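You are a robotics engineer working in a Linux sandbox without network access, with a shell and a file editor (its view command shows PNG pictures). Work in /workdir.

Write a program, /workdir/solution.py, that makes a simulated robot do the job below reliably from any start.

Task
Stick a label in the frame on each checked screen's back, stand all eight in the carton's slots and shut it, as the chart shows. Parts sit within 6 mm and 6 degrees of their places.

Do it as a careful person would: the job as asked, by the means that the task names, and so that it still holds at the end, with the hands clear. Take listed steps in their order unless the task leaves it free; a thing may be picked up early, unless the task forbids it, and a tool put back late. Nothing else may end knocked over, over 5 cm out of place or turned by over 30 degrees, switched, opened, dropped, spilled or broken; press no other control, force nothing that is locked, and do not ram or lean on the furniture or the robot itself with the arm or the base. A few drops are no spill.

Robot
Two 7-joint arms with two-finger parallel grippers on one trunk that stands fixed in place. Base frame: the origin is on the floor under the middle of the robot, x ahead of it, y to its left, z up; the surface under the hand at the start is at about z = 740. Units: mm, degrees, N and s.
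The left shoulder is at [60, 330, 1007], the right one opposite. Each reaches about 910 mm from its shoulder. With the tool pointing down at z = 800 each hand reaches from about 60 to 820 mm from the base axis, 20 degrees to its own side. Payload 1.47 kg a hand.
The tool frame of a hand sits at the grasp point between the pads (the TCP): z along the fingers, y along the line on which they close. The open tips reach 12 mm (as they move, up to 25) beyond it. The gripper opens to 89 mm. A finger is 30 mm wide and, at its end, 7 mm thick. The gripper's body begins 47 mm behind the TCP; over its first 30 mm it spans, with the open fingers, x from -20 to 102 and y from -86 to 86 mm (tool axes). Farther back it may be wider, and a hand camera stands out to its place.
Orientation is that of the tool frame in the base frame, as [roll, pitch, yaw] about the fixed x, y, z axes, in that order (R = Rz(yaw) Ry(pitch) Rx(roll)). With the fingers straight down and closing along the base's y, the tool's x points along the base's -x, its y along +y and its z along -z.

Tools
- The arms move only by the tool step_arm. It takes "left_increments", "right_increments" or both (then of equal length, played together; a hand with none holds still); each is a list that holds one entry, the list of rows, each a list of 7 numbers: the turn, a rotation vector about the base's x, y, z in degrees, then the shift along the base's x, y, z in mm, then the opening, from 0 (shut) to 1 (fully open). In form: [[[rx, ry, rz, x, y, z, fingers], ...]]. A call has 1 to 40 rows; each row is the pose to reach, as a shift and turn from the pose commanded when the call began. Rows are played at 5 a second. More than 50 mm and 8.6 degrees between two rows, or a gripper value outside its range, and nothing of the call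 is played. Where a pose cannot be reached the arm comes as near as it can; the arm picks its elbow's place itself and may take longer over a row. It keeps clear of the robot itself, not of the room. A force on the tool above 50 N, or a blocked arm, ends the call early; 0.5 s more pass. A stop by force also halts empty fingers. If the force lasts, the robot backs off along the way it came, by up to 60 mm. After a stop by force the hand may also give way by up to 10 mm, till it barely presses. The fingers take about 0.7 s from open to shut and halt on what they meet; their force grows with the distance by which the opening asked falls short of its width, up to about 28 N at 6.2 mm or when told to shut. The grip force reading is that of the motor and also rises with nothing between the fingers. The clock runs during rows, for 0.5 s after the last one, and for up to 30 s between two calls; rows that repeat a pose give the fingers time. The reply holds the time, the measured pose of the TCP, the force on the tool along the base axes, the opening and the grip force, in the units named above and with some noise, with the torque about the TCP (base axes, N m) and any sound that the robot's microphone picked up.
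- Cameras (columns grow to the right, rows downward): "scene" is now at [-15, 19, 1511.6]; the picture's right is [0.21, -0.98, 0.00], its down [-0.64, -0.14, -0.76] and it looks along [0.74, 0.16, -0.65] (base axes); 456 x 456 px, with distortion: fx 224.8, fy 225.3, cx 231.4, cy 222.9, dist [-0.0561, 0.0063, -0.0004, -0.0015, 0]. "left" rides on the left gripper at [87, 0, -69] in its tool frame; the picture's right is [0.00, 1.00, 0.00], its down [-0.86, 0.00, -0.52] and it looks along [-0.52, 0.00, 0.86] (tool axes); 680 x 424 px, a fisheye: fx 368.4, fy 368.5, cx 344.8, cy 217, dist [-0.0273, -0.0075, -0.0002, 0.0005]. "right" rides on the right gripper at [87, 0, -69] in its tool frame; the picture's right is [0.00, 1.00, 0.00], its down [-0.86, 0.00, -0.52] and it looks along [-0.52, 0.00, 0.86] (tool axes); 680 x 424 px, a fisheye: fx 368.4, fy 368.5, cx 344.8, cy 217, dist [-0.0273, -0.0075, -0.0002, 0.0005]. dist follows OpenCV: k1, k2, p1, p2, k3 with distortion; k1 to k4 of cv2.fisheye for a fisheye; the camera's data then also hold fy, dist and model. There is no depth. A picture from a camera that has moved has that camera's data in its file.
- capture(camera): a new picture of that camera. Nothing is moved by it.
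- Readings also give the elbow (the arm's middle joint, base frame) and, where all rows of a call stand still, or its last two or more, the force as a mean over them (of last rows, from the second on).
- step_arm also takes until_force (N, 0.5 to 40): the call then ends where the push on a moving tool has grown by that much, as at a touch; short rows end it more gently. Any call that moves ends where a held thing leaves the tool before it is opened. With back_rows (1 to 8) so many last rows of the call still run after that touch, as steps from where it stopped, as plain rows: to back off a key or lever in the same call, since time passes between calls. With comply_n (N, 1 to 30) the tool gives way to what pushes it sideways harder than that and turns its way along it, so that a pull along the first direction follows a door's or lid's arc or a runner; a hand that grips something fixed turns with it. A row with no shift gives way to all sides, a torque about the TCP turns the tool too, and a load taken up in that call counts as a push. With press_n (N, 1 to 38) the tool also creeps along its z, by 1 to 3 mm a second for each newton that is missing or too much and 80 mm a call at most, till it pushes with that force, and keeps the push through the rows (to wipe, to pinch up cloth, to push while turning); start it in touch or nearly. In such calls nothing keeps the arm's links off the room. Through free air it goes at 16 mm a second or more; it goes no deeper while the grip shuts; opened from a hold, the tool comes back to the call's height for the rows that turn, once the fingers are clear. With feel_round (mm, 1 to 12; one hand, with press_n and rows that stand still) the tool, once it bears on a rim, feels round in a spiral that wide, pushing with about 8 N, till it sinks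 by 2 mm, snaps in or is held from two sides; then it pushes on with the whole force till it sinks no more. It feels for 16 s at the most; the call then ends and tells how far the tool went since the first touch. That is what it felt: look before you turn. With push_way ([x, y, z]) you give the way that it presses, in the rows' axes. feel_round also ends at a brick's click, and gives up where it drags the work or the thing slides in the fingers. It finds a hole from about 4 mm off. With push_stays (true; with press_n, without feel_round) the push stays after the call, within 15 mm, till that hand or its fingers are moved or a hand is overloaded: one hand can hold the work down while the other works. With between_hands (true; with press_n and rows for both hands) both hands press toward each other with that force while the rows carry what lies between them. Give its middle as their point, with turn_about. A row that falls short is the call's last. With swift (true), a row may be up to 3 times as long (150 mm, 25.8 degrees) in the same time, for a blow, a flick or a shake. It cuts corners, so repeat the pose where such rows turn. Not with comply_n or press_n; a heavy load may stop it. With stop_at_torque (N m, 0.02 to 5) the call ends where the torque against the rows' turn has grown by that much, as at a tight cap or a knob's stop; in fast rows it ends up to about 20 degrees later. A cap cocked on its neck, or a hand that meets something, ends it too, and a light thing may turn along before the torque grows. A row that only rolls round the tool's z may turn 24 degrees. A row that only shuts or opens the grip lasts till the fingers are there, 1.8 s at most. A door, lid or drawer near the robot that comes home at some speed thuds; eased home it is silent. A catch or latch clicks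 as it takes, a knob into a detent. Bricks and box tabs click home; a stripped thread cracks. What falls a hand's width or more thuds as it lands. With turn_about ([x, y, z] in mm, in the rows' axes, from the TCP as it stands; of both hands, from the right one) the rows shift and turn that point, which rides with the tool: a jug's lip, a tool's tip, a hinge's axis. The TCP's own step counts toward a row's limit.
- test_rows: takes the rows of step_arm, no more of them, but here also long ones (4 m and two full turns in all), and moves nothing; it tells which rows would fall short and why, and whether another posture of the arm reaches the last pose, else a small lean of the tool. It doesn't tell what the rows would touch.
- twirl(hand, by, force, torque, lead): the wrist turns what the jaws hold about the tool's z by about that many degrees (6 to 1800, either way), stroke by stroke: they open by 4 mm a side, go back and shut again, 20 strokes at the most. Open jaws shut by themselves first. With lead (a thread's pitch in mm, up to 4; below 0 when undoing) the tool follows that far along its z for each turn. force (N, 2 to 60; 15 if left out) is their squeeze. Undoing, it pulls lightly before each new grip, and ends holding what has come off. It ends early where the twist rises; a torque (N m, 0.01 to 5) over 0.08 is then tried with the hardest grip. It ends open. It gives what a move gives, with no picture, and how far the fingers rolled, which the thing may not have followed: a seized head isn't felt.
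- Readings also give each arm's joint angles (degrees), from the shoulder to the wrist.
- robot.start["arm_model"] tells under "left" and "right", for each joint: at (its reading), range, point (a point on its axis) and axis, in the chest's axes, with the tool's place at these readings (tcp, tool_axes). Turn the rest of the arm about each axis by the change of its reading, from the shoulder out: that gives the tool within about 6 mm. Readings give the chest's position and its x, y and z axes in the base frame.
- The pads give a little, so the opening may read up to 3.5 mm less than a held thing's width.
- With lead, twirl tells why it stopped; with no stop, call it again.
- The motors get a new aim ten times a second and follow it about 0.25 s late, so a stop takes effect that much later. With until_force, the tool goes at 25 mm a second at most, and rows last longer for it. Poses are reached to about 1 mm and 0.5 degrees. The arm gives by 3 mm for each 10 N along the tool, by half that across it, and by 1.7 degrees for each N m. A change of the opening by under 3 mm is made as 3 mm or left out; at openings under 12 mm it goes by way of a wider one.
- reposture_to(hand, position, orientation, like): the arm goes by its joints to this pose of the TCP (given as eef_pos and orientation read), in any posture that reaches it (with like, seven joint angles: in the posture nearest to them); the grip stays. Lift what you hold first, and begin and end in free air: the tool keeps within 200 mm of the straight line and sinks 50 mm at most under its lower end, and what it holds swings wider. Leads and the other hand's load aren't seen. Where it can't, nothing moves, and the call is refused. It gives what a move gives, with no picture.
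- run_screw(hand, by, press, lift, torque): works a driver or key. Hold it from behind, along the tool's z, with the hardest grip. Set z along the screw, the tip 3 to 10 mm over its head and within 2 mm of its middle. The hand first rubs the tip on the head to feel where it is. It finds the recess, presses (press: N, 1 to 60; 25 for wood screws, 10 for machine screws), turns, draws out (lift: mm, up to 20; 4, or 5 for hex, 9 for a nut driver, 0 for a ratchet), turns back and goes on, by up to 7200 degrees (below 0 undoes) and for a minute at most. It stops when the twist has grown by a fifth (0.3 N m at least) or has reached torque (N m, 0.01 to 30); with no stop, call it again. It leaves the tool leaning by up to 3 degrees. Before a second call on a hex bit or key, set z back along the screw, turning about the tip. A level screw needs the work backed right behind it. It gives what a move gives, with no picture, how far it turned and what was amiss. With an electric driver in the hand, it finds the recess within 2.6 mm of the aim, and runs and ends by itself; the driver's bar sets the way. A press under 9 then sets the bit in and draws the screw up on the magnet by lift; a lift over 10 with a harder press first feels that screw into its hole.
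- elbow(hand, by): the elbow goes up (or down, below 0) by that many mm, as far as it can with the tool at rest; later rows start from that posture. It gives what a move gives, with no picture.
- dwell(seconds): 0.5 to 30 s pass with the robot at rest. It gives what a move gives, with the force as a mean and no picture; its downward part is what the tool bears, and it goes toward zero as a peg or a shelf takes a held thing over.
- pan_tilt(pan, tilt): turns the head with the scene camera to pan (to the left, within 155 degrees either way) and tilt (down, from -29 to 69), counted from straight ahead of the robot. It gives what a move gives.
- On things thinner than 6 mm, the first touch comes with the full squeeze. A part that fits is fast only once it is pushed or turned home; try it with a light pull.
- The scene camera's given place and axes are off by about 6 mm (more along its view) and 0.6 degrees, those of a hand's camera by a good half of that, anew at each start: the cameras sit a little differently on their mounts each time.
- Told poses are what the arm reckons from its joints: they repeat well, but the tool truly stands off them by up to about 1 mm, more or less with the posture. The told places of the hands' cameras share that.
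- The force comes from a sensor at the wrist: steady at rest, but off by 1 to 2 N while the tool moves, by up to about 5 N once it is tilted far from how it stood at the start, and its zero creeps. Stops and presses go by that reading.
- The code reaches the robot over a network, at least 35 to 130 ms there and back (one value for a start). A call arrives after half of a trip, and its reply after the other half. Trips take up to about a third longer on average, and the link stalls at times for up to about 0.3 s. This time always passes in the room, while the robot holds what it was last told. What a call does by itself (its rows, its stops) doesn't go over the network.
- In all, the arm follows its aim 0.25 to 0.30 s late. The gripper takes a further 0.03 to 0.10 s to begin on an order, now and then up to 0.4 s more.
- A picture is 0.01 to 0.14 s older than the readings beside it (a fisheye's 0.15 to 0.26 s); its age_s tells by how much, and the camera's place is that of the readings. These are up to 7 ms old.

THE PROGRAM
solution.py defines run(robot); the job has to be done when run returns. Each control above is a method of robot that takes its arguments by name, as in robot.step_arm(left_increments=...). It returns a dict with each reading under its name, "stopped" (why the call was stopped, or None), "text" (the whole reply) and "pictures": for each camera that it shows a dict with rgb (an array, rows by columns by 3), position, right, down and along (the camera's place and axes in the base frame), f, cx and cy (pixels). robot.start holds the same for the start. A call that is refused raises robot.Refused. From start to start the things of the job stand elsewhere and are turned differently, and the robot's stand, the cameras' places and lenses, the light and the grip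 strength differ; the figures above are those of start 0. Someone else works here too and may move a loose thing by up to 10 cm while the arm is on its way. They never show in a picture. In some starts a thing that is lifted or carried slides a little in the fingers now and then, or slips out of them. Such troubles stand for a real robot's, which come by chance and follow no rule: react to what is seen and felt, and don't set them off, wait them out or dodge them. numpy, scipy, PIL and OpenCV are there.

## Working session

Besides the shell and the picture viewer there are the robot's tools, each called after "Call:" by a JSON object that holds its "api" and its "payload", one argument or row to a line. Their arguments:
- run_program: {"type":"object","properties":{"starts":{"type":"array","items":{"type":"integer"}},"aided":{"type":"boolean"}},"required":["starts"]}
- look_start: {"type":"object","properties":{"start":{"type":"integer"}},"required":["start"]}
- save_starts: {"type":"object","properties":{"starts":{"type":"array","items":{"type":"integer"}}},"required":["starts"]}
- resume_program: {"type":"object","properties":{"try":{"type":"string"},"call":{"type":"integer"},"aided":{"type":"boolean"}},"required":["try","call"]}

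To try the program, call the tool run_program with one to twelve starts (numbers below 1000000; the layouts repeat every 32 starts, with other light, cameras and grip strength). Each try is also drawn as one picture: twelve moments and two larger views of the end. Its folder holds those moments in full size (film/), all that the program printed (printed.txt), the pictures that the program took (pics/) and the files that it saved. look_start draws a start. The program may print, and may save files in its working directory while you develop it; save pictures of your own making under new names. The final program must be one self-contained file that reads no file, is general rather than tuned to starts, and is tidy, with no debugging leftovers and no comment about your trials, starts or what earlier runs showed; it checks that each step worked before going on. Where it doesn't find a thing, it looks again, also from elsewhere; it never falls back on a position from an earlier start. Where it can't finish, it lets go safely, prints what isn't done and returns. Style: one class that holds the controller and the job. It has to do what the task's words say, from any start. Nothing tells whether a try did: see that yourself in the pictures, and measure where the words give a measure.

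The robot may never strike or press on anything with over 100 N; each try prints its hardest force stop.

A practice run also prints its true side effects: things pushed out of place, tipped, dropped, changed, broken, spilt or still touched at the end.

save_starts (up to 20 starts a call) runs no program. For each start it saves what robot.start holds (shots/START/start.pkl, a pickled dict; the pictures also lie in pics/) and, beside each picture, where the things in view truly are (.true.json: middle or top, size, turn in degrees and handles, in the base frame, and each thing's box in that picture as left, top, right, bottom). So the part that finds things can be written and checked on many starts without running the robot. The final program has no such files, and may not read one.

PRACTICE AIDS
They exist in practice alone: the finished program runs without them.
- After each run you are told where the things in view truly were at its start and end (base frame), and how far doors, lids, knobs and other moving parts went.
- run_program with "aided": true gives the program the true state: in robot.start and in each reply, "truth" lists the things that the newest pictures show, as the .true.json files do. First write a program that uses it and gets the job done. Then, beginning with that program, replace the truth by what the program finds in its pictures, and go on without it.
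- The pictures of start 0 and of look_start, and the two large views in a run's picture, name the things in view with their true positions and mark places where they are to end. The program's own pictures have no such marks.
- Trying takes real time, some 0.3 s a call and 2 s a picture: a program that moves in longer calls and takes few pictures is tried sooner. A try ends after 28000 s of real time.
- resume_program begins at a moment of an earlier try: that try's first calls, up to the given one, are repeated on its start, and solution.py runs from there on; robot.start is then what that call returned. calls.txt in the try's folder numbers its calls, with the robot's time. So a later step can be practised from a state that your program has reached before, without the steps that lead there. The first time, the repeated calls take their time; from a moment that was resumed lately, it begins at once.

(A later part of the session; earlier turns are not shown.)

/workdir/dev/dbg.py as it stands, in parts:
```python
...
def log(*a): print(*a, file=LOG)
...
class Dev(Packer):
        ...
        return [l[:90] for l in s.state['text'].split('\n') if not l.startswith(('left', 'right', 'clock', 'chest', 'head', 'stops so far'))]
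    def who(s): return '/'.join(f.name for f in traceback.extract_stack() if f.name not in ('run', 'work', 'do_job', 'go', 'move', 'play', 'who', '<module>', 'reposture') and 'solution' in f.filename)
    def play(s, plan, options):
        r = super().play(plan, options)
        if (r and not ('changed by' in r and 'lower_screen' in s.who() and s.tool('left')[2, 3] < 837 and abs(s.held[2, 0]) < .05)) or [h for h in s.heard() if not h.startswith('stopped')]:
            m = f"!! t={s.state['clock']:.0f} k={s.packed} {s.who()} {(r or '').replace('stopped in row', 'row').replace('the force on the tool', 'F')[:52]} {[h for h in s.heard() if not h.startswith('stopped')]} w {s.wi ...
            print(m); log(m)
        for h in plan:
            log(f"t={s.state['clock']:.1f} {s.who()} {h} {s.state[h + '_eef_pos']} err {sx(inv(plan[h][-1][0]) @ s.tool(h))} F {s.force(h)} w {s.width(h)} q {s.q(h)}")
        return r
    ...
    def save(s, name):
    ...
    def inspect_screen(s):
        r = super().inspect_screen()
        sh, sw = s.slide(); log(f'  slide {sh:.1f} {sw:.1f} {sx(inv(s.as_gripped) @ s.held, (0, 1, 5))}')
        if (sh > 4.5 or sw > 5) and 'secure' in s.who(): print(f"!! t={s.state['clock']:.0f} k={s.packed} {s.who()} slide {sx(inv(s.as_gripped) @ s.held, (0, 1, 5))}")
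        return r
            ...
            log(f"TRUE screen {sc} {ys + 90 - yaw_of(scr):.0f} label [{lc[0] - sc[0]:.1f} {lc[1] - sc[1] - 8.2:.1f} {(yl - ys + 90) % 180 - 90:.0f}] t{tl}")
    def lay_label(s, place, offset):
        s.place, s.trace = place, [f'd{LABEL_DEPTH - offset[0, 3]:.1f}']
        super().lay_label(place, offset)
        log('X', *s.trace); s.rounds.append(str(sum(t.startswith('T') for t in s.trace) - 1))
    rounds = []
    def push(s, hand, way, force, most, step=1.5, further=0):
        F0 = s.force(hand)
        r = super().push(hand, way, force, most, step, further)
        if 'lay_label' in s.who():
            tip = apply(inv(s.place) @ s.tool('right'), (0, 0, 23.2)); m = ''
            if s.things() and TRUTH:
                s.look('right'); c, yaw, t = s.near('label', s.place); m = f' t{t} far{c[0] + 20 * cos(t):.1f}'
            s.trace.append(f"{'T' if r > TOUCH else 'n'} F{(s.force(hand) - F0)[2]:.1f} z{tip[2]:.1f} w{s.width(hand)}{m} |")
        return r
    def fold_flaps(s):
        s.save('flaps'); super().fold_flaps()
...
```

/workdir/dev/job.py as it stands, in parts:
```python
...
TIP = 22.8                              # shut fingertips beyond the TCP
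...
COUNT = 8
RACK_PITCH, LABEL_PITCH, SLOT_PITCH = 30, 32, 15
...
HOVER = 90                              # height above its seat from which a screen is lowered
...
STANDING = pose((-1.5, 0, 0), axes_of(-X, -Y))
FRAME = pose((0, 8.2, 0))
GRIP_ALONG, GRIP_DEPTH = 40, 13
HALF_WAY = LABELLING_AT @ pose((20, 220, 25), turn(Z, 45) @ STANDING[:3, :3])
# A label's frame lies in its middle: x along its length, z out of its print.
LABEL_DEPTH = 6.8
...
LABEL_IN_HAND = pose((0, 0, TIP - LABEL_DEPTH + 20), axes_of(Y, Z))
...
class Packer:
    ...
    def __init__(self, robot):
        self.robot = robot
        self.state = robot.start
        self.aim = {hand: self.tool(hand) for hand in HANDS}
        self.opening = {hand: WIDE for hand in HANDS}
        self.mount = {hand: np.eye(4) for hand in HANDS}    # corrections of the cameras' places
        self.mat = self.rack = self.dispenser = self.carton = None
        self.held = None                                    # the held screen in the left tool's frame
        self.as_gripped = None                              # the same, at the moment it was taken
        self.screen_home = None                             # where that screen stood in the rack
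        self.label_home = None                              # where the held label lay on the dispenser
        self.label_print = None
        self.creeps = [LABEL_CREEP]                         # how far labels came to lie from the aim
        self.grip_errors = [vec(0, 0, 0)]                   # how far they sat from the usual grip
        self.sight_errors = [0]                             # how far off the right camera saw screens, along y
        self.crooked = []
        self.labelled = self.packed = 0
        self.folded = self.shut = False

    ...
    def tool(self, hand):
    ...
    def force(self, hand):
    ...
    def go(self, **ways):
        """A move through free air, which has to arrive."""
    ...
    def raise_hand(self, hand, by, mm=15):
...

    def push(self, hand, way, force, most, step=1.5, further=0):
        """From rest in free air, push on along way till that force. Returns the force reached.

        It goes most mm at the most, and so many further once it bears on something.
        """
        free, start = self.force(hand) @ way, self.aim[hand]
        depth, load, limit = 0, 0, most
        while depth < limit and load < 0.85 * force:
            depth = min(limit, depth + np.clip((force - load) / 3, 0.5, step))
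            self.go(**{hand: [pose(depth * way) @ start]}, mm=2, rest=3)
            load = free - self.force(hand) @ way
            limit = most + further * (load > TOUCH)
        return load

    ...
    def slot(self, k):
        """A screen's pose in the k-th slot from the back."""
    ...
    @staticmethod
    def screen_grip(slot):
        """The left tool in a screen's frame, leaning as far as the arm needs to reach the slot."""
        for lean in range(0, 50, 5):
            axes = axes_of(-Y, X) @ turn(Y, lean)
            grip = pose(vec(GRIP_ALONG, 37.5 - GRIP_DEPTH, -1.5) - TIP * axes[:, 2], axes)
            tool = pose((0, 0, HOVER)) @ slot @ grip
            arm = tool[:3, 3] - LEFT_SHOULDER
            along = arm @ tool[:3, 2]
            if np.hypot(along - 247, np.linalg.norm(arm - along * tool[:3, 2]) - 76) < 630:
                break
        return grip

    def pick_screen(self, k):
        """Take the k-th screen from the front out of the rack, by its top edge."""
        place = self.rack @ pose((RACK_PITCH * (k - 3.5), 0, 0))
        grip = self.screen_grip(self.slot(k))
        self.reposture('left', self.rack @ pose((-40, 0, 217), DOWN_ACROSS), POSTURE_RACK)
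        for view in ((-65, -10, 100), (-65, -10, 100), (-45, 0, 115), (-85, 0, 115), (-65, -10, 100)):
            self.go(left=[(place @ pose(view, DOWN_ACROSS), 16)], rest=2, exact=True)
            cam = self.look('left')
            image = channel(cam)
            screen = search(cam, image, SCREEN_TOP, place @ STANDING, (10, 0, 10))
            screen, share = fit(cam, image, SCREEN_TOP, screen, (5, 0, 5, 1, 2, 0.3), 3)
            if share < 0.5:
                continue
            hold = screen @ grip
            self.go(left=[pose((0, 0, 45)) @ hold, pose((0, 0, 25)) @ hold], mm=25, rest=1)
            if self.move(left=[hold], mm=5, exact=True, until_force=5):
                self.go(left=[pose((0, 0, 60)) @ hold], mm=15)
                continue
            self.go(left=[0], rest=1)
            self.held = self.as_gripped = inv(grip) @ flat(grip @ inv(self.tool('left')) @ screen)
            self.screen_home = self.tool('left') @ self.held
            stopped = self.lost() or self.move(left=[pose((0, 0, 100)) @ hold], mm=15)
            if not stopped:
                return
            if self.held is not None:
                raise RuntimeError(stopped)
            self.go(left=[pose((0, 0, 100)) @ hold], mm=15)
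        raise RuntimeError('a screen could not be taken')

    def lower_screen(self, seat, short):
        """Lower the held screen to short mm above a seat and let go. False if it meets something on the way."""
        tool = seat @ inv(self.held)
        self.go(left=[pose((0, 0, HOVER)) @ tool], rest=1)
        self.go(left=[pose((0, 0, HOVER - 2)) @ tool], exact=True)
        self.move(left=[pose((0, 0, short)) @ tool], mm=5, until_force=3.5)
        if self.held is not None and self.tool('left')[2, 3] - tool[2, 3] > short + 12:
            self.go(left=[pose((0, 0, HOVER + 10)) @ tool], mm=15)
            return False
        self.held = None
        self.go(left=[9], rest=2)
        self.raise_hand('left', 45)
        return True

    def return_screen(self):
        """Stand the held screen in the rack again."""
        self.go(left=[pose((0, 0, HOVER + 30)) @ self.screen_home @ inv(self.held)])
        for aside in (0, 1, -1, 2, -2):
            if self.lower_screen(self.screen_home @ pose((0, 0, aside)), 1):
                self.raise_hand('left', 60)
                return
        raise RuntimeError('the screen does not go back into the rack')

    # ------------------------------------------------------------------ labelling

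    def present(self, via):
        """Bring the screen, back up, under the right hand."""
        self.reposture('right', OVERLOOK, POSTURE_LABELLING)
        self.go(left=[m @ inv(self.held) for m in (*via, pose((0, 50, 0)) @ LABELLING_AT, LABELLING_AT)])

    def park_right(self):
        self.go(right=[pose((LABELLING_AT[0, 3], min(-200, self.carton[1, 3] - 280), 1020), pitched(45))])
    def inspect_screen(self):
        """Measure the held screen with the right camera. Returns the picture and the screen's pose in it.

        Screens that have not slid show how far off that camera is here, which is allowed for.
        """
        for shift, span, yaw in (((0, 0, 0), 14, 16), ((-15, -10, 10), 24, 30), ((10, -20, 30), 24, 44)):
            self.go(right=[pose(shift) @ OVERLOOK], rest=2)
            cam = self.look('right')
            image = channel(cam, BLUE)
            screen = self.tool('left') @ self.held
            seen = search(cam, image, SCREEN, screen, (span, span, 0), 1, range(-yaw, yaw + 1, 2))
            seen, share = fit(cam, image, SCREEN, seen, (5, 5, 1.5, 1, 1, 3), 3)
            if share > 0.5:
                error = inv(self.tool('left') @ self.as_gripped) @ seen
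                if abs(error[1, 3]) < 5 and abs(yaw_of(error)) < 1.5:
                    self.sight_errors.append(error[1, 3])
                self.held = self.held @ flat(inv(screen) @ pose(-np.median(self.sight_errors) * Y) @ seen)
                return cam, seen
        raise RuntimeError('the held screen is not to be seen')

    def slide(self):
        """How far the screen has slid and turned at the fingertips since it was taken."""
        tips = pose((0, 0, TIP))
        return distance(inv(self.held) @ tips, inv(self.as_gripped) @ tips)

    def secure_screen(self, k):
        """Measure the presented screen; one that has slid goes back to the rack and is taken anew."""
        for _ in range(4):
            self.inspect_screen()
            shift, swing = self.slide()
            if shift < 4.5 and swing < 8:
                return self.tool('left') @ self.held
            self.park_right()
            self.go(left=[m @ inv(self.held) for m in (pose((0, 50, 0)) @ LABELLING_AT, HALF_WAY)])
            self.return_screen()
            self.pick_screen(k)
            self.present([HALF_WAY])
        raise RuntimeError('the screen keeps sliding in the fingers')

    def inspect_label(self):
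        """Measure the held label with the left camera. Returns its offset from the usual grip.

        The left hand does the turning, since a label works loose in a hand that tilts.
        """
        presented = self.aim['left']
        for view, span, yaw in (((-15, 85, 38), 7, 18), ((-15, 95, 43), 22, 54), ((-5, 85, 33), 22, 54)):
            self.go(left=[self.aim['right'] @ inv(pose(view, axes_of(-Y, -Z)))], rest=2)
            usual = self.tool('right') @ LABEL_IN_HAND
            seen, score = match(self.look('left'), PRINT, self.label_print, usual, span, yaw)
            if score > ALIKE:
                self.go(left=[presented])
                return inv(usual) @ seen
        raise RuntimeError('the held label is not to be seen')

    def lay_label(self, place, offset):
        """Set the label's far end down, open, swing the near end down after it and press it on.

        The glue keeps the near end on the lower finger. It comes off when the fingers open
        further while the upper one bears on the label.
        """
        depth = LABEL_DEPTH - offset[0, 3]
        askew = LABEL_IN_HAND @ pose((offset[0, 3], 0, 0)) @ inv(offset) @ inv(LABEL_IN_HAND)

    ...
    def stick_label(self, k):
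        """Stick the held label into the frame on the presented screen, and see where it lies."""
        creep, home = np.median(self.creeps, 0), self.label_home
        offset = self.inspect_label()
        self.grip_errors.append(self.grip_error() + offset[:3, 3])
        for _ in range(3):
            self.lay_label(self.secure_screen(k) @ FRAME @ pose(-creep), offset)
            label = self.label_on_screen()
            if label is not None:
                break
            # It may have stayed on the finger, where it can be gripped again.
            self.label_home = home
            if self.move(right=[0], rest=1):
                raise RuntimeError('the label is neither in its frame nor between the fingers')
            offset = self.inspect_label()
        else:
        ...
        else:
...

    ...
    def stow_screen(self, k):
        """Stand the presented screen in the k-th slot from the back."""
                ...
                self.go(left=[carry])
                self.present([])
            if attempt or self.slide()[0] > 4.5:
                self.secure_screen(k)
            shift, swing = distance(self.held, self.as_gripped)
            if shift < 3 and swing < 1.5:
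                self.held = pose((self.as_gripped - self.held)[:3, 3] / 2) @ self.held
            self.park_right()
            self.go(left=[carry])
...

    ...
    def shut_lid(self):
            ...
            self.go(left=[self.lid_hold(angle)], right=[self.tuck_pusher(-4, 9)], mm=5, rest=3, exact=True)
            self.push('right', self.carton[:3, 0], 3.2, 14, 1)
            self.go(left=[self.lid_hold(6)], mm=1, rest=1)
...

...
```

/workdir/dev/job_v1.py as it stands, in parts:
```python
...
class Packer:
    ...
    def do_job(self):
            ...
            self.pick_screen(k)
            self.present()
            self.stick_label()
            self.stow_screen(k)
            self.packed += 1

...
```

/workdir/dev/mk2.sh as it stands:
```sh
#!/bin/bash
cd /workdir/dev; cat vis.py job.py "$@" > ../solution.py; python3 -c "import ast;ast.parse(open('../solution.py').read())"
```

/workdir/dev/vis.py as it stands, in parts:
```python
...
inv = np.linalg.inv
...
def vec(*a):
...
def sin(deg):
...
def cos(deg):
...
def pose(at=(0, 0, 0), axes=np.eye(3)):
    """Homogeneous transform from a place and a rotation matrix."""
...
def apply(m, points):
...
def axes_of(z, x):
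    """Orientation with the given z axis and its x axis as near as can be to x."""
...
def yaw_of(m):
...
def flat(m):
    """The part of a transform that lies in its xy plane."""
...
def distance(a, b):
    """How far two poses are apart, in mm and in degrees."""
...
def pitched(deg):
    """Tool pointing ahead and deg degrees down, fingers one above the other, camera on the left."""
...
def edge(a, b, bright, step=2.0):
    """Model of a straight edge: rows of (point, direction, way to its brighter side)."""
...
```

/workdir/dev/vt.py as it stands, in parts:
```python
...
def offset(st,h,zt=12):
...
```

View /workdir/pics/a.png

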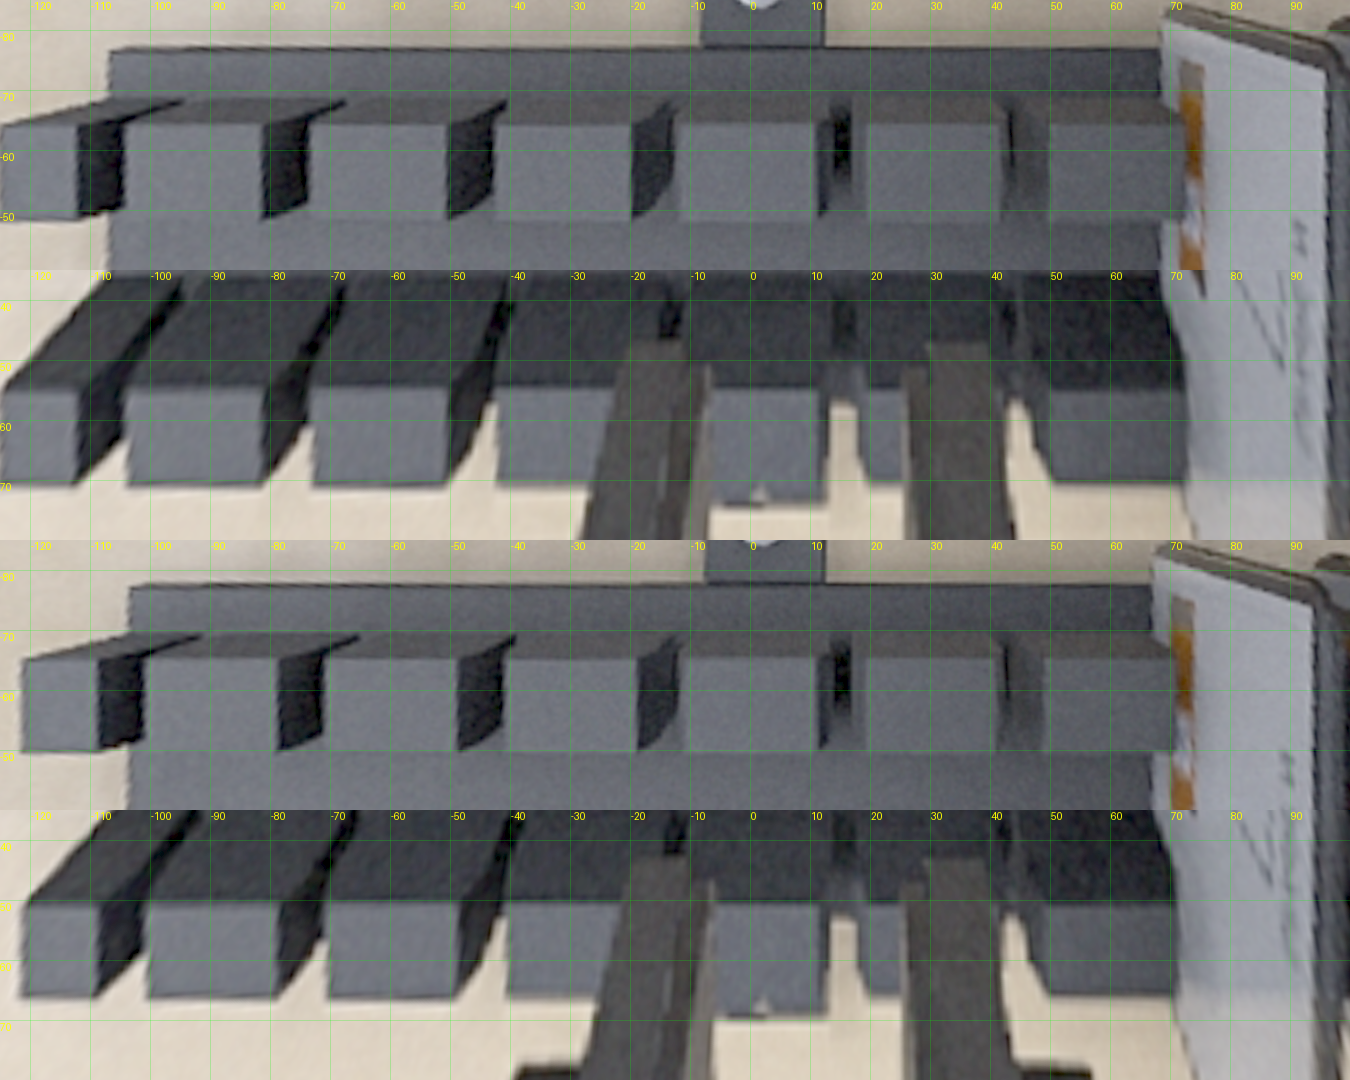

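```bash
cd /workdir/runs; python3 - <<'E'
import re,glob,numpy as np,pickle,sys
for f in sorted(glob.glob('0[78][569]_*/log.txt')):
    t=open(f).read()
    L=re.findall(r'LABEL (\d) lean (\d+) held \[(.*?)\] inhand.*?label \[(.*?)\].*\nTRUE screen \[(.*?)\] (\S+) label \[(.*?)\]',t)
    if len(L)<4: continue
    h=np.array([list(map(float,l[2].split())) for l in L]); s=np.array([eval(l[4]) for l in L]); lab=np.array([list(map(float,l[3].split())) for l in L])
    ok=np.abs(h[:,2])<1
    print(f[:12],'lean',L[0][1],'seen-gripped',np.median(h[ok],0).round(1),'true-believed',np.median(s[ok],0).round(1),'true-gripped x',np.median((s+h)[ok,0]).round(1),'first label',lab[0])
E
```

```text
075_start12/ lean 0 seen-gripped [ 0.  -0.1 -0.1] true-believed [-0.1  1.4 -2. ] true-gripped x -0.1 first label [ 0.   0.7 -1. ]
075_start33/ lean 0 seen-gripped [ 0.1  0.  -0.3] true-believed [-1.4  0.9 -1.5] true-gripped x -1.3 first label [ 0.8  1.7 -1. ]
075_start5/l lean 0 seen-gripped [-0.2  0.  -0.1] true-believed [-0.2  0.4 -1.8] true-gripped x -0.4 first label [-1.2 -1.   0.5]
075_start8/l lean 0 seen-gripped [-2.   0.  -0.4] true-believed [ 0.3 -0.2 -1.4] true-gripped x -1.6 first label [-1.2  3.   0. ]
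076_start34/ lean 0 seen-gripped [-2.3  0.2 -0.2] true-believed [-0.3 -0.2 -2.2] true-gripped x -2.6 first label [ 0.1  1.7 -0.5]
076_start35/ lean 0 seen-gripped [-0.2  0.3 -0.4] true-believed [-0.3  0.8 -2.2] true-gripped x -0.6 first label [0.2 0.2 0. ]
076_start36/ lean 5 seen-gripped [2.5 0.1 0. ] true-believed [-2.3  0.8 -2.2] true-gripped x -0.1 first label [ 1.8  0.3 -0.5]
076_start39/ lean 0 seen-gripped [-1.   0.  -0.3] true-believed [-0.2  0.6 -1.8] true-gripped x -1.5 first label [ 0.2  1.  -1. ]
076_start45/ lean 30 seen-gripped [-0.7  0.  -0.4] true-believed [ 0.1  0.4 -1.5] true-gripped x -0.7 first label [ 0.  -0.2 -1.5]
076_start46/ lean 0 seen-gripped [-1.2  0.   0. ] true-believed [ 0.2  1.6 -2.2] true-gripped x -0.9 first label [-0.2  0.5 -0.5]
089_start65/ lean 0 seen-gripped [0.3 0.  0.1] true-believed [-1.2  0.8 -1.8] true-gripped x -0.8 first label [ 1.1  1.7 -0.5]
089_start67/ lean 0 seen-gripped [-1.  -0.1 -0.1] true-believed [ 0.1  0.  -0.8] true-gripped x -1.0 first label [-1.   0.  -0.5]
089_start68/ lean 5 seen-gripped [-2.2  0.  -0.3] true-believed [ 0.8  0.  -1.8] true-gripped x -1.2 first label [-0.5  0.5  0.5]
089_start71/ lean 0 seen-gripped [-0.1  0.  -0.1] true-believed [-0.2  0.6 -2.1] true-gripped x -0.3 first label [ 0.2 -1.2  0. ]
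089_start76/ lean 0 seen-gripped [1. 0. 0.] true-believed [-1.2  0.4 -1. ] true-gripped x -0.2 first label [2.  0.8 0. ]
089_start77/ lean 25 seen-gripped [0.6 0.1 0. ] true-believed [-2.1 -0.2 -1.5] true-gripped x -1.8 first label [ 0.8  1.7 -1. ]
```

```bash
cd /workdir/dev; python3 - <<'E'
s=open('job.py').read()
def rep(a,b,n=1):
    global s
    assert s.count(a)==n,(a,s.count(a)); s=s.replace(a,b)
rep("""GRIP_ALONG, GRIP_DEPTH = 40, 13
""","""LABELLING_GRIP = pose((36, TIP - 2.5, -1.5), axes_of(-Y, X))    # a finger along the frame's far line
PACKING_TIPS = vec(40, 24.5, -1.5)      # shallow, so as to stay clear of the next screen in the carton
""")
rep("""        self.sight_errors = [0]                             # how far off the right camera saw screens, along y
""","""        self.sight_errors = [vec(0, 0, 0)]                  # how far off the right camera saw screens
""")
rep("""    def push(self, hand, way, force, most, step=1.5, further=0):""","""    def push(self, hand, way, force, most, steps=(0.5, 1.5), further=0):""")
rep("np.clip((force - load) / 3, 0.5, step))","np.clip((force - load) / 3, *steps))")
rep("self.push('right', self.carton[:3, 0], 3.2, 14, 1)","self.push('right', self.carton[:3, 0], 3.2, 14, (0.5, 1))")
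rep("    def screen_grip(slot):","    def packing_grip(slot):")
rep("pose(vec(GRIP_ALONG, 37.5 - GRIP_DEPTH, -1.5) - TIP * axes[:, 2], axes)","pose(PACKING_TIPS - TIP * axes[:, 2], axes)")
rep("""    def pick_screen(self, k):
        \"\"\"Take the k-th screen from the front out of the rack, by its top edge.\"\"\"
        place = self.rack @ pose((RACK_PITCH * (k - 3.5), 0, 0))
        grip = self.screen_grip(self.slot(k))
""","""    def pick_screen(self, k, grip):
        \"\"\"Take the k-th screen from the front out of the rack, from above.\"\"\"
        place = self.rack @ pose((RACK_PITCH * (k - 3.5), 0, 0))
        clear = 50 - apply(grip, TIP * Z)[1]
""")
rep("place @ STANDING, (10, 0, 10))","place @ STANDING, (14, 0, 10))")
rep("""[pose((0, 0, 45)) @ hold, pose((0, 0, 25)) @ hold], mm=25""","""[pose((clear + 20) * Z) @ hold, pose(clear * Z) @ hold], mm=25""")
rep("self.go(left=[pose((0, 0, 60)) @ hold], mm=15)","self.go(left=[pose((clear + 35) * Z) @ hold], mm=15)")
rep("""        self.raise_hand('left', 45)
        return True""","""        self.raise_hand('left', 50)
        return True""")
a=s.index("    def return_screen(self):"); b=s.index("    # ------------------------------------------------------------------ labelling")
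s=s[:a]+'''    def return_screen(self):
        """Stand the held screen in the rack again, and measure it anew if it does not go in."""
        for attempt, aside in enumerate((0, 0, 2, -2, 0)):
            if attempt:
                self.present(HALF_WAY)
                self.inspect_screen()
            self.park_right()
            self.go(left=[m @ inv(self.held) for m in (HALF_WAY, pose((HOVER + 40) * Z) @ self.screen_home)])
            if self.lower_screen(self.screen_home @ pose(aside * Z), 1):
                self.raise_hand('left', 60, mm=30)
                return
        raise RuntimeError('the screen does not go back into the rack')

'''+s[b:]
rep("    def present(self, via):","    def present(self, *via):")
rep("""                if abs(error[1, 3]) < 5 and abs(yaw_of(error)) < 1.5:
                    self.sight_errors.append(error[1, 3])
                self.held = self.held @ flat(inv(screen) @ pose(-np.median(self.sight_errors) * Y) @ seen)
""","""                if np.hypot(*error[:2, 3]) < 6 and abs(yaw_of(error)) < 1.5:
                    self.sight_errors.append(error[:3, 3])
                self.held = self.held @ flat(inv(screen) @ pose(-np.median(self.sight_errors, 0)) @ seen)
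""")
a=s.index("    def slide(self):"); b=s.index("    def inspect_label(self):")
s=s[:a]+'''    def secure_screen(self, k, mm, deg):
        """Measure the presented screen. One that has slid further than that is taken anew from the rack."""
        tips = pose(TIP * Z)
        for _ in range(8):
            self.inspect_screen()
            shift, swing = distance(inv(self.held) @ tips, inv(self.as_gripped) @ tips)
            if shift < mm and swing < deg:
                return self.tool('left') @ self.held
            self.return_screen()
            self.pick_screen(k, self.grip)
            self.present(HALF_WAY)
        raise RuntimeError('the screen keeps sliding in the fingers')

'''+s[b:]
rep("""        self.as_gripped = None                              # the same, at the moment it was taken
""","""        self.as_gripped = None                              # the same, at the moment it was taken
        self.grip = None                                    # the left tool in that screen's frame, as meant
""")
rep("""        clear = 50 - apply(grip, TIP * Z)[1]
""","""        self.grip, clear = grip, 50 - apply(grip, TIP * Z)[1]
""")
a=s.index("    def lay_label(self, place, offset):"); b=s.index("        self.label_home = None\n        self.go(right=[24], rest=1)")
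s=s[:a]+'''    def lay_label(self, place, offset, stop=0):
        """Set the label's far end down, open, swing the near end down after it and press it on.

        With a stop, that many mm beyond the place, the far end is first brought up against it,
        so that the label cannot shoot off as the fingers open.
        The glue keeps the near end on the lower finger. It comes off when the fingers open
        further while the upper one bears on the label.
        """
        depth = LABEL_DEPTH - offset[0, 3]
        askew = LABEL_IN_HAND @ pose((offset[0, 3], 0, 0)) @ inv(offset) @ inv(LABEL_IN_HAND)

        def at(pitch, gap, slope, x=0, z=0):
            axes = pitched(pitch)
            near_end = vec(20 - 40 * cos(slope) + x, 0, 40 * sin(slope) + z)
            return place @ pose(near_end + (depth - TIP - 0.4) * axes[:, 2] + gap / 2 * axes[:, 1], axes) @ askew, gap

        self.go(right=[at(45, 0, 45, stop - 10, 12)], mm=20, rest=1)
        self.go(right=[at(45, 0, 45, stop - 4, 0.3)], mm=4, rest=3, exact=True)
        if stop:
            if self.push('right', place[:3, 0], 0.9, 12, (1, 1)) < 0.5:
                raise RuntimeError('the label does not meet its stop')
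            place = place @ pose((inv(place) @ (self.tool('right') - at(45, 0, 45, stop)[0]))[0, 3] * X)
'''+s[b:]
rep("""            self.lay_label(self.secure_screen(k) @ FRAME @ pose(-creep), offset)
""","""            place = self.secure_screen(k, 3.5, 3) @ FRAME @ pose(-creep)
            finger = apply(inv(place) @ self.tool('left'), (-15, 0, TIP - 10))
            self.lay_label(place, offset, max(1.5, finger[0] - 20))
""")
rep("""                self.present([])
            if attempt or self.slide()[0] > 4.5:
                self.secure_screen(k)
            shift, swing = distance(self.held, self.as_gripped)
            if shift < 3 and swing < 1.5:
                self.held = pose((self.as_gripped - self.held)[:3, 3] / 2) @ self.held
""","""                self.present()
            self.secure_screen(k, 4.5, 8)
""")
rep("""            self.pick_screen(k)
            self.present([HALF_WAY])
            self.stick_label(k)
            self.labelled += 1
            self.stow_screen(k)
""","""            self.pick_screen(k, LABELLING_GRIP)
            self.present(HALF_WAY)
            self.stick_label(k)
            self.labelled += 1
            self.return_screen()
        for k in range(COUNT):
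            self.pick_screen(k, self.packing_grip(self.slot(k)))
            self.present(HALF_WAY)
            self.stow_screen(k)
""")
open('job.py','w').write(s)

s=open('dbg.py').read()
rep("""        sh, sw = s.slide(); log(""","""        tips = pose(TIP * Z); sh, sw = distance(inv(s.held) @ tips, inv(s.as_gripped) @ tips); log(""")
rep("""if (sh > 4.5 or sw > 5) and 'secure' in s.who(): print(f"!! t={s.state['clock']:.0f} k={s.packed} {s.who()} slide""","""if (sh > 3.5 or sw > 3): print(f"!! t={s.state['clock']:.0f} k={s.labelled}/{s.packed} {s.who()[:24]} slide""")
rep("""k={s.packed} {s.who()} {(r or '')""","""k={s.labelled}/{s.packed} {s.who()} {(r or '')""")
rep("""    def lay_label(s, place, offset):
        s.place, s.trace = place, [f'd{LABEL_DEPTH - offset[0, 3]:.1f}']
        super().lay_label(place, offset)
        log('X', *s.trace); s.rounds.append(str(sum(t.startswith('T') for t in s.trace) - 1))""","""    def lay_label(s, place, offset, stop=0):
        s.place, s.trace = place, [f'd{LABEL_DEPTH - offset[0, 3]:.1f} stop{stop:.1f}']
        super().lay_label(place, offset, stop)
        log('X', *s.trace); s.rounds.append(str(sum(t.startswith('T') for t in s.trace) - 1))""")
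rep("""    def push(s, hand, way, force, most, step=1.5, further=0):
        F0 = s.force(hand)
        r = super().push(hand, way, force, most, step, further)
        if 'lay_label' in s.who():""","""    def push(s, hand, way, force, most, steps=(0.5, 1.5), further=0):
        F0 = s.force(hand); A0 = s.tool(hand)
        r = super().push(hand, way, force, most, steps, further)
        if 'lay_label' in s.who() and force < 1:
            s.trace.append(f"stop after {(s.tool(hand) - A0)[0, 3]:.1f} F{r:.1f} |")
        elif 'lay_label' in s.who():""")
rep("""    def fold_flaps(s):""","""    def stow_screen(s, k):
        s.save(f'stow{k}'); super().stow_screen(k)
    def fold_flaps(s):""")
rep("""    def who(s): return '/'.join(f.name for f in traceback.extract_stack() if f.name not in ('run', 'work', 'do_job', 'go', 'move', 'play', 'who', '<module>', 'reposture') and 'solution' in f.filename)""",
"""    def who(s): return '/'.join(dict.fromkeys(f.name for f in traceback.extract_stack() if f.name not in ('run', 'work', 'do_job', 'go', 'move', 'play', 'who', '<module>', 'reposture') and 'solution' in f.filename))""")
open('dbg.py','w').write(s)
E
./mk2.sh dbg.py; grep -n "screen_grip\|GRIP_ALONG\|slide()" job.py
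```

```text
(no output)
```

Call:
{"api": "run_program", "payload": {
  "starts": [36,77],
  "aided": true
}}

```text
start 36: the program ran to its end; ended at 270 s after 168 calls; force stops 0; side effects: none; picture: runs/101_start36/film.png
truly, at the start (base frame, mm): checked screen middle [405.0, 230.0, 783.0], turned 0.0 degrees; stock label middle [487.0, -228.0, 815.0], turned -90.0 degrees; checked screen middle [435.0, 230.0, 783.0], turned 0.0 degrees; stock label middle [487.0, -260.0, 815.0], turned -90.0 degrees; checked screen middle [465.0, 230.0, 783.0], turned 0.0 degrees; stock label middle [487.0, -292.0, 815.0], turned -90.0 degrees; checked screen middle [495.0, 230.0, 783.0], turned 0.0 degrees; stock label middle [487.0, -324.0, 815.0], turned -90.0 degrees; checked screen middle [525.0, 230.0, 783.0], turned 0.0 degrees; stock label middle [487.0, -356.0, 815.0], turned -90.0 degrees; checked screen middle [555.0, 230.0, 783.0], turned 0.0 degrees; stock label middle [487.0, -388.0, 815.0], turned -90.0 degrees; checked screen middle [585.0, 230.0, 783.0], turned 0.0 degrees; stock label middle [487.0, -420.0, 815.0], turned -90.0 degrees; checked screen middle [615.0, 230.0, 783.0], turned 0.0 degrees; stock label middle [487.0, -452.0, 815.0], turned -90.0 degrees
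truly, at the end (base frame, mm): checked screen middle [405.0, 230.0, 783.0], turned 0.0 degrees; stock label middle [487.0, -228.0, 815.0], turned -90.0 degrees; checked screen middle [435.0, 234.0, 783.0], turned -91.0 degrees; stock label middle [487.0, -260.0, 815.0], turned -90.0 degrees; checked screen middle [465.0, 230.0, 783.0], turned 0.0 degrees; stock label middle [487.0, -292.0, 815.0], turned -90.0 degrees; checked screen middle [495.0, 230.0, 783.0], turned 0.0 degrees; stock label middle [487.0, -324.0, 815.0], turned -90.0 degrees; checked screen middle [525.0, 230.0, 783.0], turned 0.0 degrees; stock label middle [487.0, -356.0, 815.0], turned -90.0 degrees; checked screen middle [555.0, 230.0, 783.0], turned 0.0 degrees; stock label middle [487.0, -388.0, 815.0], turned -90.0 degrees; checked screen middle [585.0, 230.0, 783.0], turned 0.0 degrees; stock label middle [496.0, -440.0, 815.0], turned -70.0 degrees; checked screen middle [615.0, 230.0, 783.0], turned 0.0 degrees; slotted screen carton left dust flap middle [554.0, 54.0, 837.0], turned to 142.0 degrees (shut 0.0, open 150.0)
truly, parts that move: slotted screen carton left dust flap turns from 0 (shut) to 150 (open) degrees: 142 at the start, 142 to 142 on the way, 142 at the end
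Stopped: the held label is not to be seen.
labels [9.2 -8 -8.5] rounds 52
low {'MAT': 1.0, 'other': 0.92, 'RACK_ROW': 0.86, 'LABEL_ROW': 0.99, 'LABEL': 0.98, 'SCREEN_TOP': 0.7, 'match': 0.55, 'SCREEN': 0.69} t=270
Not done: 7 screens have no label; the label on screen 1 is off its frame; 8 screens are not in their slots; the dust flaps are not folded in; the lid is not shut.

start 77: the program ran to its end; ended at 1434 s after 811 calls; force stops 0; side effects: none; picture: runs/101_start77/film.png
truly, at the start (base frame, mm): checked screen middle [505.0, 280.0, 783.0], turned 0.0 degrees; stock label middle [587.0, -178.0, 815.0], turned -90.0 degrees; checked screen middle [535.0, 280.0, 783.0], turned 0.0 degrees; stock label middle [587.0, -210.0, 815.0], turned -90.0 degrees; checked screen middle [565.0, 280.0, 783.0], turned 0.0 degrees; stock label middle [587.0, -242.0, 815.0], turned -90.0 degrees; checked screen middle [595.0, 280.0, 783.0], turned 0.0 degrees; stock label middle [587.0, -274.0, 815.0], turned -90.0 degrees; checked screen middle [625.0, 280.0, 783.0], turned 0.0 degrees; stock label middle [587.0, -306.0, 815.0], turned -90.0 degrees; checked screen middle [655.0, 280.0, 783.0], turned 0.0 degrees; stock label middle [587.0, -338.0, 815.0], turned -90.0 degrees; checked screen middle [685.0, 280.0, 783.0], turned 0.0 degrees; stock label middle [587.0, -370.0, 815.0], turned -90.0 degrees; checked screen middle [715.0, 280.0, 783.0], turned 0.0 degrees; stock label middle [587.0, -402.0, 815.0], turned -90.0 degrees
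truly, at the end (base frame, mm): checked screen middle [710.0, -2.0, 781.0], turned 2.0 degrees; stock label middle [604.0, -1.0, 790.0], turned -89.0 degrees; checked screen middle [696.0, -1.0, 781.0], turned 2.0 degrees; stock label middle [618.0, -1.0, 789.0], turned 87.0 degrees; checked screen middle [681.0, 0.0, 781.0], turned 2.0 degrees; checked screen middle [666.0, 0.0, 781.0], turned 2.0 degrees; stock label middle [648.0, -1.0, 790.0], turned 90.0 degrees; checked screen middle [650.0, 0.0, 781.0], turned 2.0 degrees; stock label middle [664.0, -2.0, 790.0], turned 91.0 degrees; checked screen middle [635.0, 0.0, 781.0], turned 2.0 degrees; checked screen middle [620.0, 0.0, 781.0], turned 2.0 degrees; checked screen middle [606.0, 0.0, 781.0], turned 2.0 degrees; slotted screen carton left dust flap middle [655.0, 66.0, 824.0], turned to 1.0 degrees (shut 0.0, open 150.0); slotted screen carton lid middle [657.0, 0.0, 826.0], turned to -0.0 degrees (shut 0.0, open 175.0); slotted screen carton tuck flap middle [590.0, 0.0, 815.0], turned to 4.5 degrees (shut 4.0, open 90.0); slotted screen carton right dust flap middle [655.0, -66.0, 824.0], turned to 1.0 degrees (shut 0.0, open 150.0)
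truly, parts that move: slotted screen carton left dust flap turns from 0 (shut) to 150 (open) degrees: 1 at the start, 1 to 1 on the way, 1 at the end; slotted screen carton lid turns from 0 (shut) to 175 (open) degrees: -0 at the start, -0 to -0 on the way, -0 at the end; slotted screen carton tuck flap turns from 4 (shut) to 90 (open) degrees: 4.5 at the start, 4.5 to 4.5 on the way, 4.5 at the end; slotted screen carton right dust flap turns from 0 (shut) to 150 (open) degrees: 1 at the start, 1 to 1 on the way, 1 at the end
!! t=49 k=0/0 stick_label/secure_scree slide [1.6 -1.6 4.4]
!! t=62 k=0/0 stick_label/secure_screen/return_screen/lower_screen row 18 (left hand): F changed by as much as was aske [] w 2.9 0.4 at [[504.5, 242.8, 808.0]]
!! t=198 k=1/0 stick_label/secure_scree slide [0.2 -3 3.1]
!! t=1084 k=8/2 stow_screen/secure_scree slide [-5.1 -0.1 0.1]
!! t=1161 k=8/3 stow_screen/secure_scree slide [2.2 -3.6 3.9]
!! t=1230 k=8/5 pick_screen row 5 (left hand): the held thing left the tool; the [] w 0.0 31.7 at [[655.5, 238.9, 892.0]]
labels [1.6 1.9 -1.5] [0.5 -0.7 0.5] [1 -0.6 -0.5] [1.5 0 -0.5] [0.5 0.5 -2.5] [-1 1 -0.5] [0.3 -0.8 -1] [0.5 0 1.5] rounds 11111111
low {'MAT': 0.84, 'other': 0.71, 'RACK_ROW': 0.59, 'LABEL_ROW': 0.97, 'LABEL': 0.8, 'SCREEN_TOP': 0.5, 'match': 0.9, 'SCREEN': 0.77} t=1434
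All eight screens are labelled and packed, and the carton is shut.
```

```bash
cd /workdir/runs/101_start36; cut -c1-150 log.txt | sed 's/ q \[.*//; s/stick_label/sl/' | grep -vE "push right" | sed -n 8,75p; grep "^X" log.txt ../101_start77/log.txt | cut -d: -f2; ls *.pkl
```

```text
  fit 6 MAT [409.6 -51.9 740 0 0 0] share 1.00
  fit 7 LABEL_ROW [485.9 -340.7 815.5 0 0 0] share 0.99
t=4.8  left [400.6, 176.3, 1023.0] err [0 -0.1 0 0 0.1 0.2] F [ 0.23 -0.18  0.32] w 16.3
t=4.8  right [375.8, -279.0, 1055.4] err [0.1 0.1 0.1 0 -0.2 0.1] F [0.19 0.22 0.01] w 23.5
STATE cycle0 t=4.8
t=7.3 pick_label repost right err [0.2 -0.1 -0.1 -0.2 0.1 0.1] [47, -76, -75, 156, -95, 44, -54]
t=8.7 pick_label right [452.9, -452.8, 875.3] err [-0.1 -0.1 0.2 0.4 0.1 0.1] F [-0.49 -0.26 -0.31] w 23.5
  fit 8 LABEL [489.5 -450.7 815.5 0 0 -0.1] share 1.00
t=10.7 pick_label right [456.4, -450.4, 833.8] err [0.2 -0.1 -0.1 0.4 0.1 0] F [-0.4 -0.2  0. ] w 23.5
t=13.3 pick_label right [470.2, -451.3, 855.3] err [-0.7 0.4 0.1 -0.1 0.1 -0.1] F [-0.1 -0.3 -0.1] w 23.5
t=14.7 pick_label right [470.2, -451.3, 855.2] err [-0.7 0.3 0.1 -0.1 0.1 -0.1] F [-0.26 -0.09 -0.12] w 0.5
t=16.6 pick_label right [469.4, -451.3, 945.6] err [-0.7 0 -0.1 -0.1 0.1 -0.1] F [-0.5  0.  -0.2] w 0.5
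t=18.9 pick_screen repost left err [-0.2 -0.2 -0.5 0 0.1 0] [12, -10, 2, 122, 0, 68, -77]
t=20.9 pick_screen left [340.8, 219.9, 882.9] err [-0.4 0.6 0.1 0 0 0.2] F [ 0.06 -0.05 -0.21] w 16.3
  fit 9 SCREEN_TOP [403.8 229.7 783 69.1 -69 -69.6] share 0.72
t=22.5 pick_screen left [405.1, 193.2, 854.7] err [0.4 0.3 1 0.1 -0.1 0.1] F [0.3 0.  0. ] w 16.3
t=25.3 pick_screen left [405.7, 193.9, 803.2] err [-0.3 -0.3 0 0.1 -0.1 0.1] F [0.6 0.3 0.1] w 16.3
t=26.7 pick_screen left [405.6, 193.8, 803.5] err [-0.2 -0.2 -0.3 0.2 -0.1 0.1] F [0.26 0.14 0.06] w 2.9
t=28.6 pick_screen left [405.1, 194.3, 903.4] err [-0.7 0.3 -0.2 0.2 -0.1 0.1] F [ 0.4 -0.2 -0.5] w 2.9
t=31.6 present repost right err [-1 0.2 -0.1 -0.1 -0.2 0.2] [112, -42, -48, 140, -78, 72, 6]
t=36.3 present left [465.8, -47.1, 928.8] err [0 0.3 -0.3 0 0 -0.1] F [-0.1  0.9  0. ] w 2.9
t=38.5 sl/inspect_label left [491.5, -23.1, 986.1] err [0.5 -0.1 -0.3 -0.2 0.1 -0.2] F [ 0.12  0.47 -0.25] w 2.9
  match 10 [-2.5 -0.5 0 0 0 0.5] score 0.94
t=40.5 sl/inspect_label left [465.4, -47.5, 928.3] err [-0.4 -0.2 0.1 -0.1 -0.2 0.1] F [ 0.2  0.5 -0.5] w 2.9
t=42.5 sl/secure_screen/inspect_screen right [419.4, -58.6, 1035.1] err [1.4 -0.4 -0.5 -0.1 0.1 -0.1] F [-0.35 -0.08  0.09] w 0.5
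  fit 11 SCREEN [432 -64.1 931.4 0.3 0.5 -0.1] share 0.80
  slide 2.0 0.0 [1 1.7 0]
t=44.2 sl/lay_label right [403.2, -57.0, 980.1] err [0.8 -0.6 0 0.2 0.2 0] F [-0.5  0.   0.1] w 0.5
t=46.2 sl/lay_label right [409.3, -57.8, 968.8] err [0 -0.2 -0.2 0 0 -0.1] F [-0.35 -0.15  0.09] w 0.5
t=54.2 sl/lay_label right [415.1, -58.0, 968.9] err [-0.2 0.5 0.3 0.1 0 -0.2] F [-0.89  0.09  0.25] w 24.0
t=56.4 sl/lay_label right [422.3, -57.3, 965.2] err [0.5 -0.2 -0.8 -0.1 0.2 -0.3] F [-0.2  0.2  0. ] w 24.0
t=58.1 sl/lay_label right [426.6, -57.5, 962.2] err [0.4 -0.1 -0.3 0.1 0.1 -0.3] F [ 0.06  0.08 -0.02] w 24.0
t=66.2 sl/lay_label right [425.9, -57.2, 959.2] err [0.7 0.2 -1.2 -0.1 0.1 -0.3] F [-0.76  0.07  2.66] w 31.9
t=67.3 sl/lay_label/raise_hand right [426.2, -57.7, 960.8] err [0.2 0.5 0.2 0 0.1 -0.3] F [-0.4 -0.1  0.8] w 31.9
t=68.7 sl/lay_label right [426.6, -57.6, 962.1] err [0.3 -0.1 -0.2 0 0.1 -0.3] F [0.08 0.14 0.11] w 24.0
t=76.7 sl/lay_label right [426.0, -57.4, 959.0] err [0.5 0.3 -1.1 -0.2 0.1 -0.2] F [-0.77  0.08  2.68] w 31.9
t=77.9 sl/lay_label/raise_hand right [425.9, -57.6, 961.4] err [0.3 0.2 -0.5 -0.1 0.1 -0.2] F [ 0.1  0.2 -0.1] w 31.9
t=79.3 sl/lay_label right [427.1, -57.7, 962.2] err [0.2 0.4 -0.3 -0.2 0.1 -0.2] F [-0.01  0.16 -0.16] w 24.0
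t=87.3 sl/lay_label right [425.4, -57.5, 959.0] err [0.3 -0.2 -1.6 -0.3 0 -0.2] F [-0.77 -0.24  2.91] w 31.9
t=88.5 sl/lay_label/raise_hand right [425.9, -57.8, 960.6] err [0.1 0.3 -0.2 -0.3 0.1 -0.2] F [-0.6  0.4  0.7] w 31.9
t=89.8 sl/lay_label right [426.9, -57.6, 961.8] err [0.3 0.2 0.1 -0.3 0.1 -0.2] F [ 0.14  0.13 -0.09] w 24.0
t=96.5 sl/lay_label right [425.6, -57.6, 958.8] err [0.3 0 -1.1 0 0.1 -0.2] F [-0.81 -0.32  3.11] w 31.9
t=97.7 sl/lay_label/raise_hand right [426.0, -57.5, 961.1] err [0.4 0.4 -0.4 0.1 0.1 -0.2] F [-0.3  0.2  0.4] w 31.9
t=99.0 sl/lay_label right [427.0, -57.7, 962.1] err [0.2 0.3 -0.2 0.1 0.1 -0.2] F [ 0.17  0.15 -0.01] w 24.0
t=109.3 sl/lay_label right [426.0, -57.5, 960.4] err [0.3 0.7 -4.1 0 0 -0.2] F [-0.57  0.13  1.15] w 31.7
t=110.5 sl/lay_label/raise_hand right [426.2, -57.4, 960.1] err [0.5 0.9 -0.8 -0.1 0 -0.2] F [-0.3 -0.1  1.9] w 31.9
t=112.3 sl/lay_label right [410.7, -58.4, 958.2] err [0.2 0.1 0 -0.1 0 -0.2] F [0.14 0.03 0.25] w 31.9
t=123.1 sl/lay_label/raise_hand right [410.9, -58.7, 961.0] err [-0.1 0.3 0.2 -0.1 0 -0.2] F [ 0.4  0.4 -0.1] w 31.9
X d9.3 stop1.5 stop after 4.7 F1.9 | T F2.7 z6.2 w24.0 | T F3.3 z5.9 w24.0 | T F3.9 z5.9 w24.0 | T F3.5 z5.7 w24.0 | T F4.4 z5.5 w24.0 | T F5.0 z2.3 w
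t=125.3 sl/label_on_screen/inspect_screen right [419.9, -59.5, 1035.6] err [0.5 0.4 -0.5 -0.2 0.1 -0.1] F [-0.31  0.03  0.06] w 31.9
  fit 12 SCREEN [432.3 -64.7 931.3 0.5 0.6 -0.3] share 0.69
  slide 0.2 0.2 [0.2 0 -0.2]
  match 13 [9.2 -8 0 0 0 -8.5] score 0.92
LABEL 0 lean 0 held [0.2 0 -0.2] inhand [-2.5 -0.5 0.5] 0.94 -> label [9.2 -8 -8.5] 0.92
TRUE screen [-0.3, 0.6, -2.5] 0 label [6.9 -5.2 -3] t11
t=128.8 return_screen/park_right right [430.3, -328.8, 1020.1] err [0.4 0.3 0.1 -0.1 0.4 -0.2] F [-0.4  0.6  0. ] w 31.9
t=133.2 return_screen left [405.4, 194.9, 933.9] err [-0.8 0.2 -0.3 0.1 -0.2 -0.3] F [ 0.5 -0.1 -0.2] w 2.9
t=134.2 return_screen/lower_screen left [405.0, 194.5, 894.2] err [-0.4 0.6 -0.6 0.1 -0.3 -0.3] F [ 0.2  0.1 -0.3] w 2.9
t=135.0 return_screen/lower_screen left [406.4, 194.1, 891.8] err [0 -0.8 -0.2 0.1 0.3 0.2] F [ 0.4 -0.1 -0.3] w 2.9
t=139.2 return_screen/lower_screen left [406.0, 193.7, 804.5] err [0.4 -0.4 0.1 0.1 0.3 0.2] F [ 0.  -0.3  0.2] w 2.9
t=140.5 return_screen/lower_screen left [406.0, 193.7, 804.5] err [0.4 -0.4 0.1 0.1 0.3 0.1] F [0.17 0.02 0.3 ] w 7.9
t=141.9 return_screen/lower_screen/raise_hand left [405.8, 194.2, 854.7] err [-0.1 -0.2 -0.1 0 0.2 0.2] F [-0.3  0.3 -0.1] w 7.9
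t=142.9 return_screen/raise_hand left [406.3, 194.4, 914.5] err [-0.3 -0.7 0.1 -0.1 0.3 0.2] F [ 0.3 -0.1  0. ] w 7.9
STATE cycle1 t=142.9
t=144.2 pick_label repost right err [-0.5 0 0.2 -0.1 0.2 0] [49, -75, -73, 158, -97, 44, -48]
t=145.6 pick_label right [452.6, -419.9, 875.5] err [0.8 -0.2 -0.2 -0.1 0.2 0] F [-0.25  0.06 -0.38] w 24.0
  fit 14 LABEL [489.4 -418.7 815.5 0 0 -0.1] share 0.98
t=147.6 pick_label right [455.4, -418.1, 833.9] err [0.8 0.2 0.1 -0.1 0.2 -0.1] F [-0.4  0.2 -0.1] w 24.0
X d9.3 stop1.5 stop after 4.7 F1.9 | T F2.7 z6.2 w24.0 | T F3.3 z5.9 w24.0 | T F3.9 z5.9 w24.0 | T F3.5 z5.7 w24.0 | T F4.4 z5.5 w24.0 | T F5.0 z2.3 w31.9 |
X d6.8 stop0.0 T F3.1 z4.0 w24.5 | T F3.4 z3.7 w24.5 | n F0.2 z2.9 w23.5 | T F5.5 z0.6 w31.7 |
X d7.2 stop1.5 stop after 5.2 F1.3 | T F3.3 z5.0 w24.5 | n F0.2 z2.5 w24.5 | T F4.0 z0.2 w32.4 |
X d7.3 stop2.9 stop after 5.0 F1.6 | T F2.7 z4.9 w24.5 | n F0.1 z3.0 w23.8 | T F4.0 z0.6 w31.7 |
X d8.0 stop3.6 stop after 5.4 F1.6 | T F3.6 z5.2 w24.5 | n F0.5 z2.3 w24.5 | T F3.9 z0.8 w32.4 |
X d9.0 stop3.4 stop after 4.6 F1.4 | T F3.4 z5.8 w24.5 | n F0.1 z3.1 w24.5 | T F4.1 z0.5 w32.4 |
X d8.8 stop3.6 stop after 5.1 F0.9 | T F2.8 z5.3 w24.5 | n F0.3 z2.6 w24.5 | T F3.9 z0.9 w32.4 |
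X d7.8 stop3.6 stop after 7.0 F1.7 | T F3.3 z5.2 w24.5 | n F0.5 z2.6 w24.5 | T F4.1 z0.2 w32.4 |
X d7.8 stop3.7 stop after 4.8 F1.0 | T F3.3 z5.1 w24.5 | n F0.0 z3.1 w24.5 | T F4.3 z0.3 w32.4 |
X d6.8 stop4.4 stop after 5.6 F1.1 | T F3.7 z4.7 w24.5 | n F0.2 z2.8 w23.8 | T F3.9 z1.1 w31.7 |
f001_MAT.pkl
f002_other.pkl
f003_MAT.pkl
f004_RACK_ROW.pkl
f005_other.pkl
f006_MAT.pkl
f007_LABEL_ROW.pkl
f008_LABEL.pkl
f009_SCREEN_TOP.pkl
f010_match.pkl
f011_SCREEN.pkl
f012_SCREEN.pkl
f013_match.pkl
f014_LABEL.pkl
f015_SCREEN_TOP.pkl
f016_match.pkl
f017_match.pkl
f018_match.pkl
state_cycle0.pkl
state_cycle1.pkl
```

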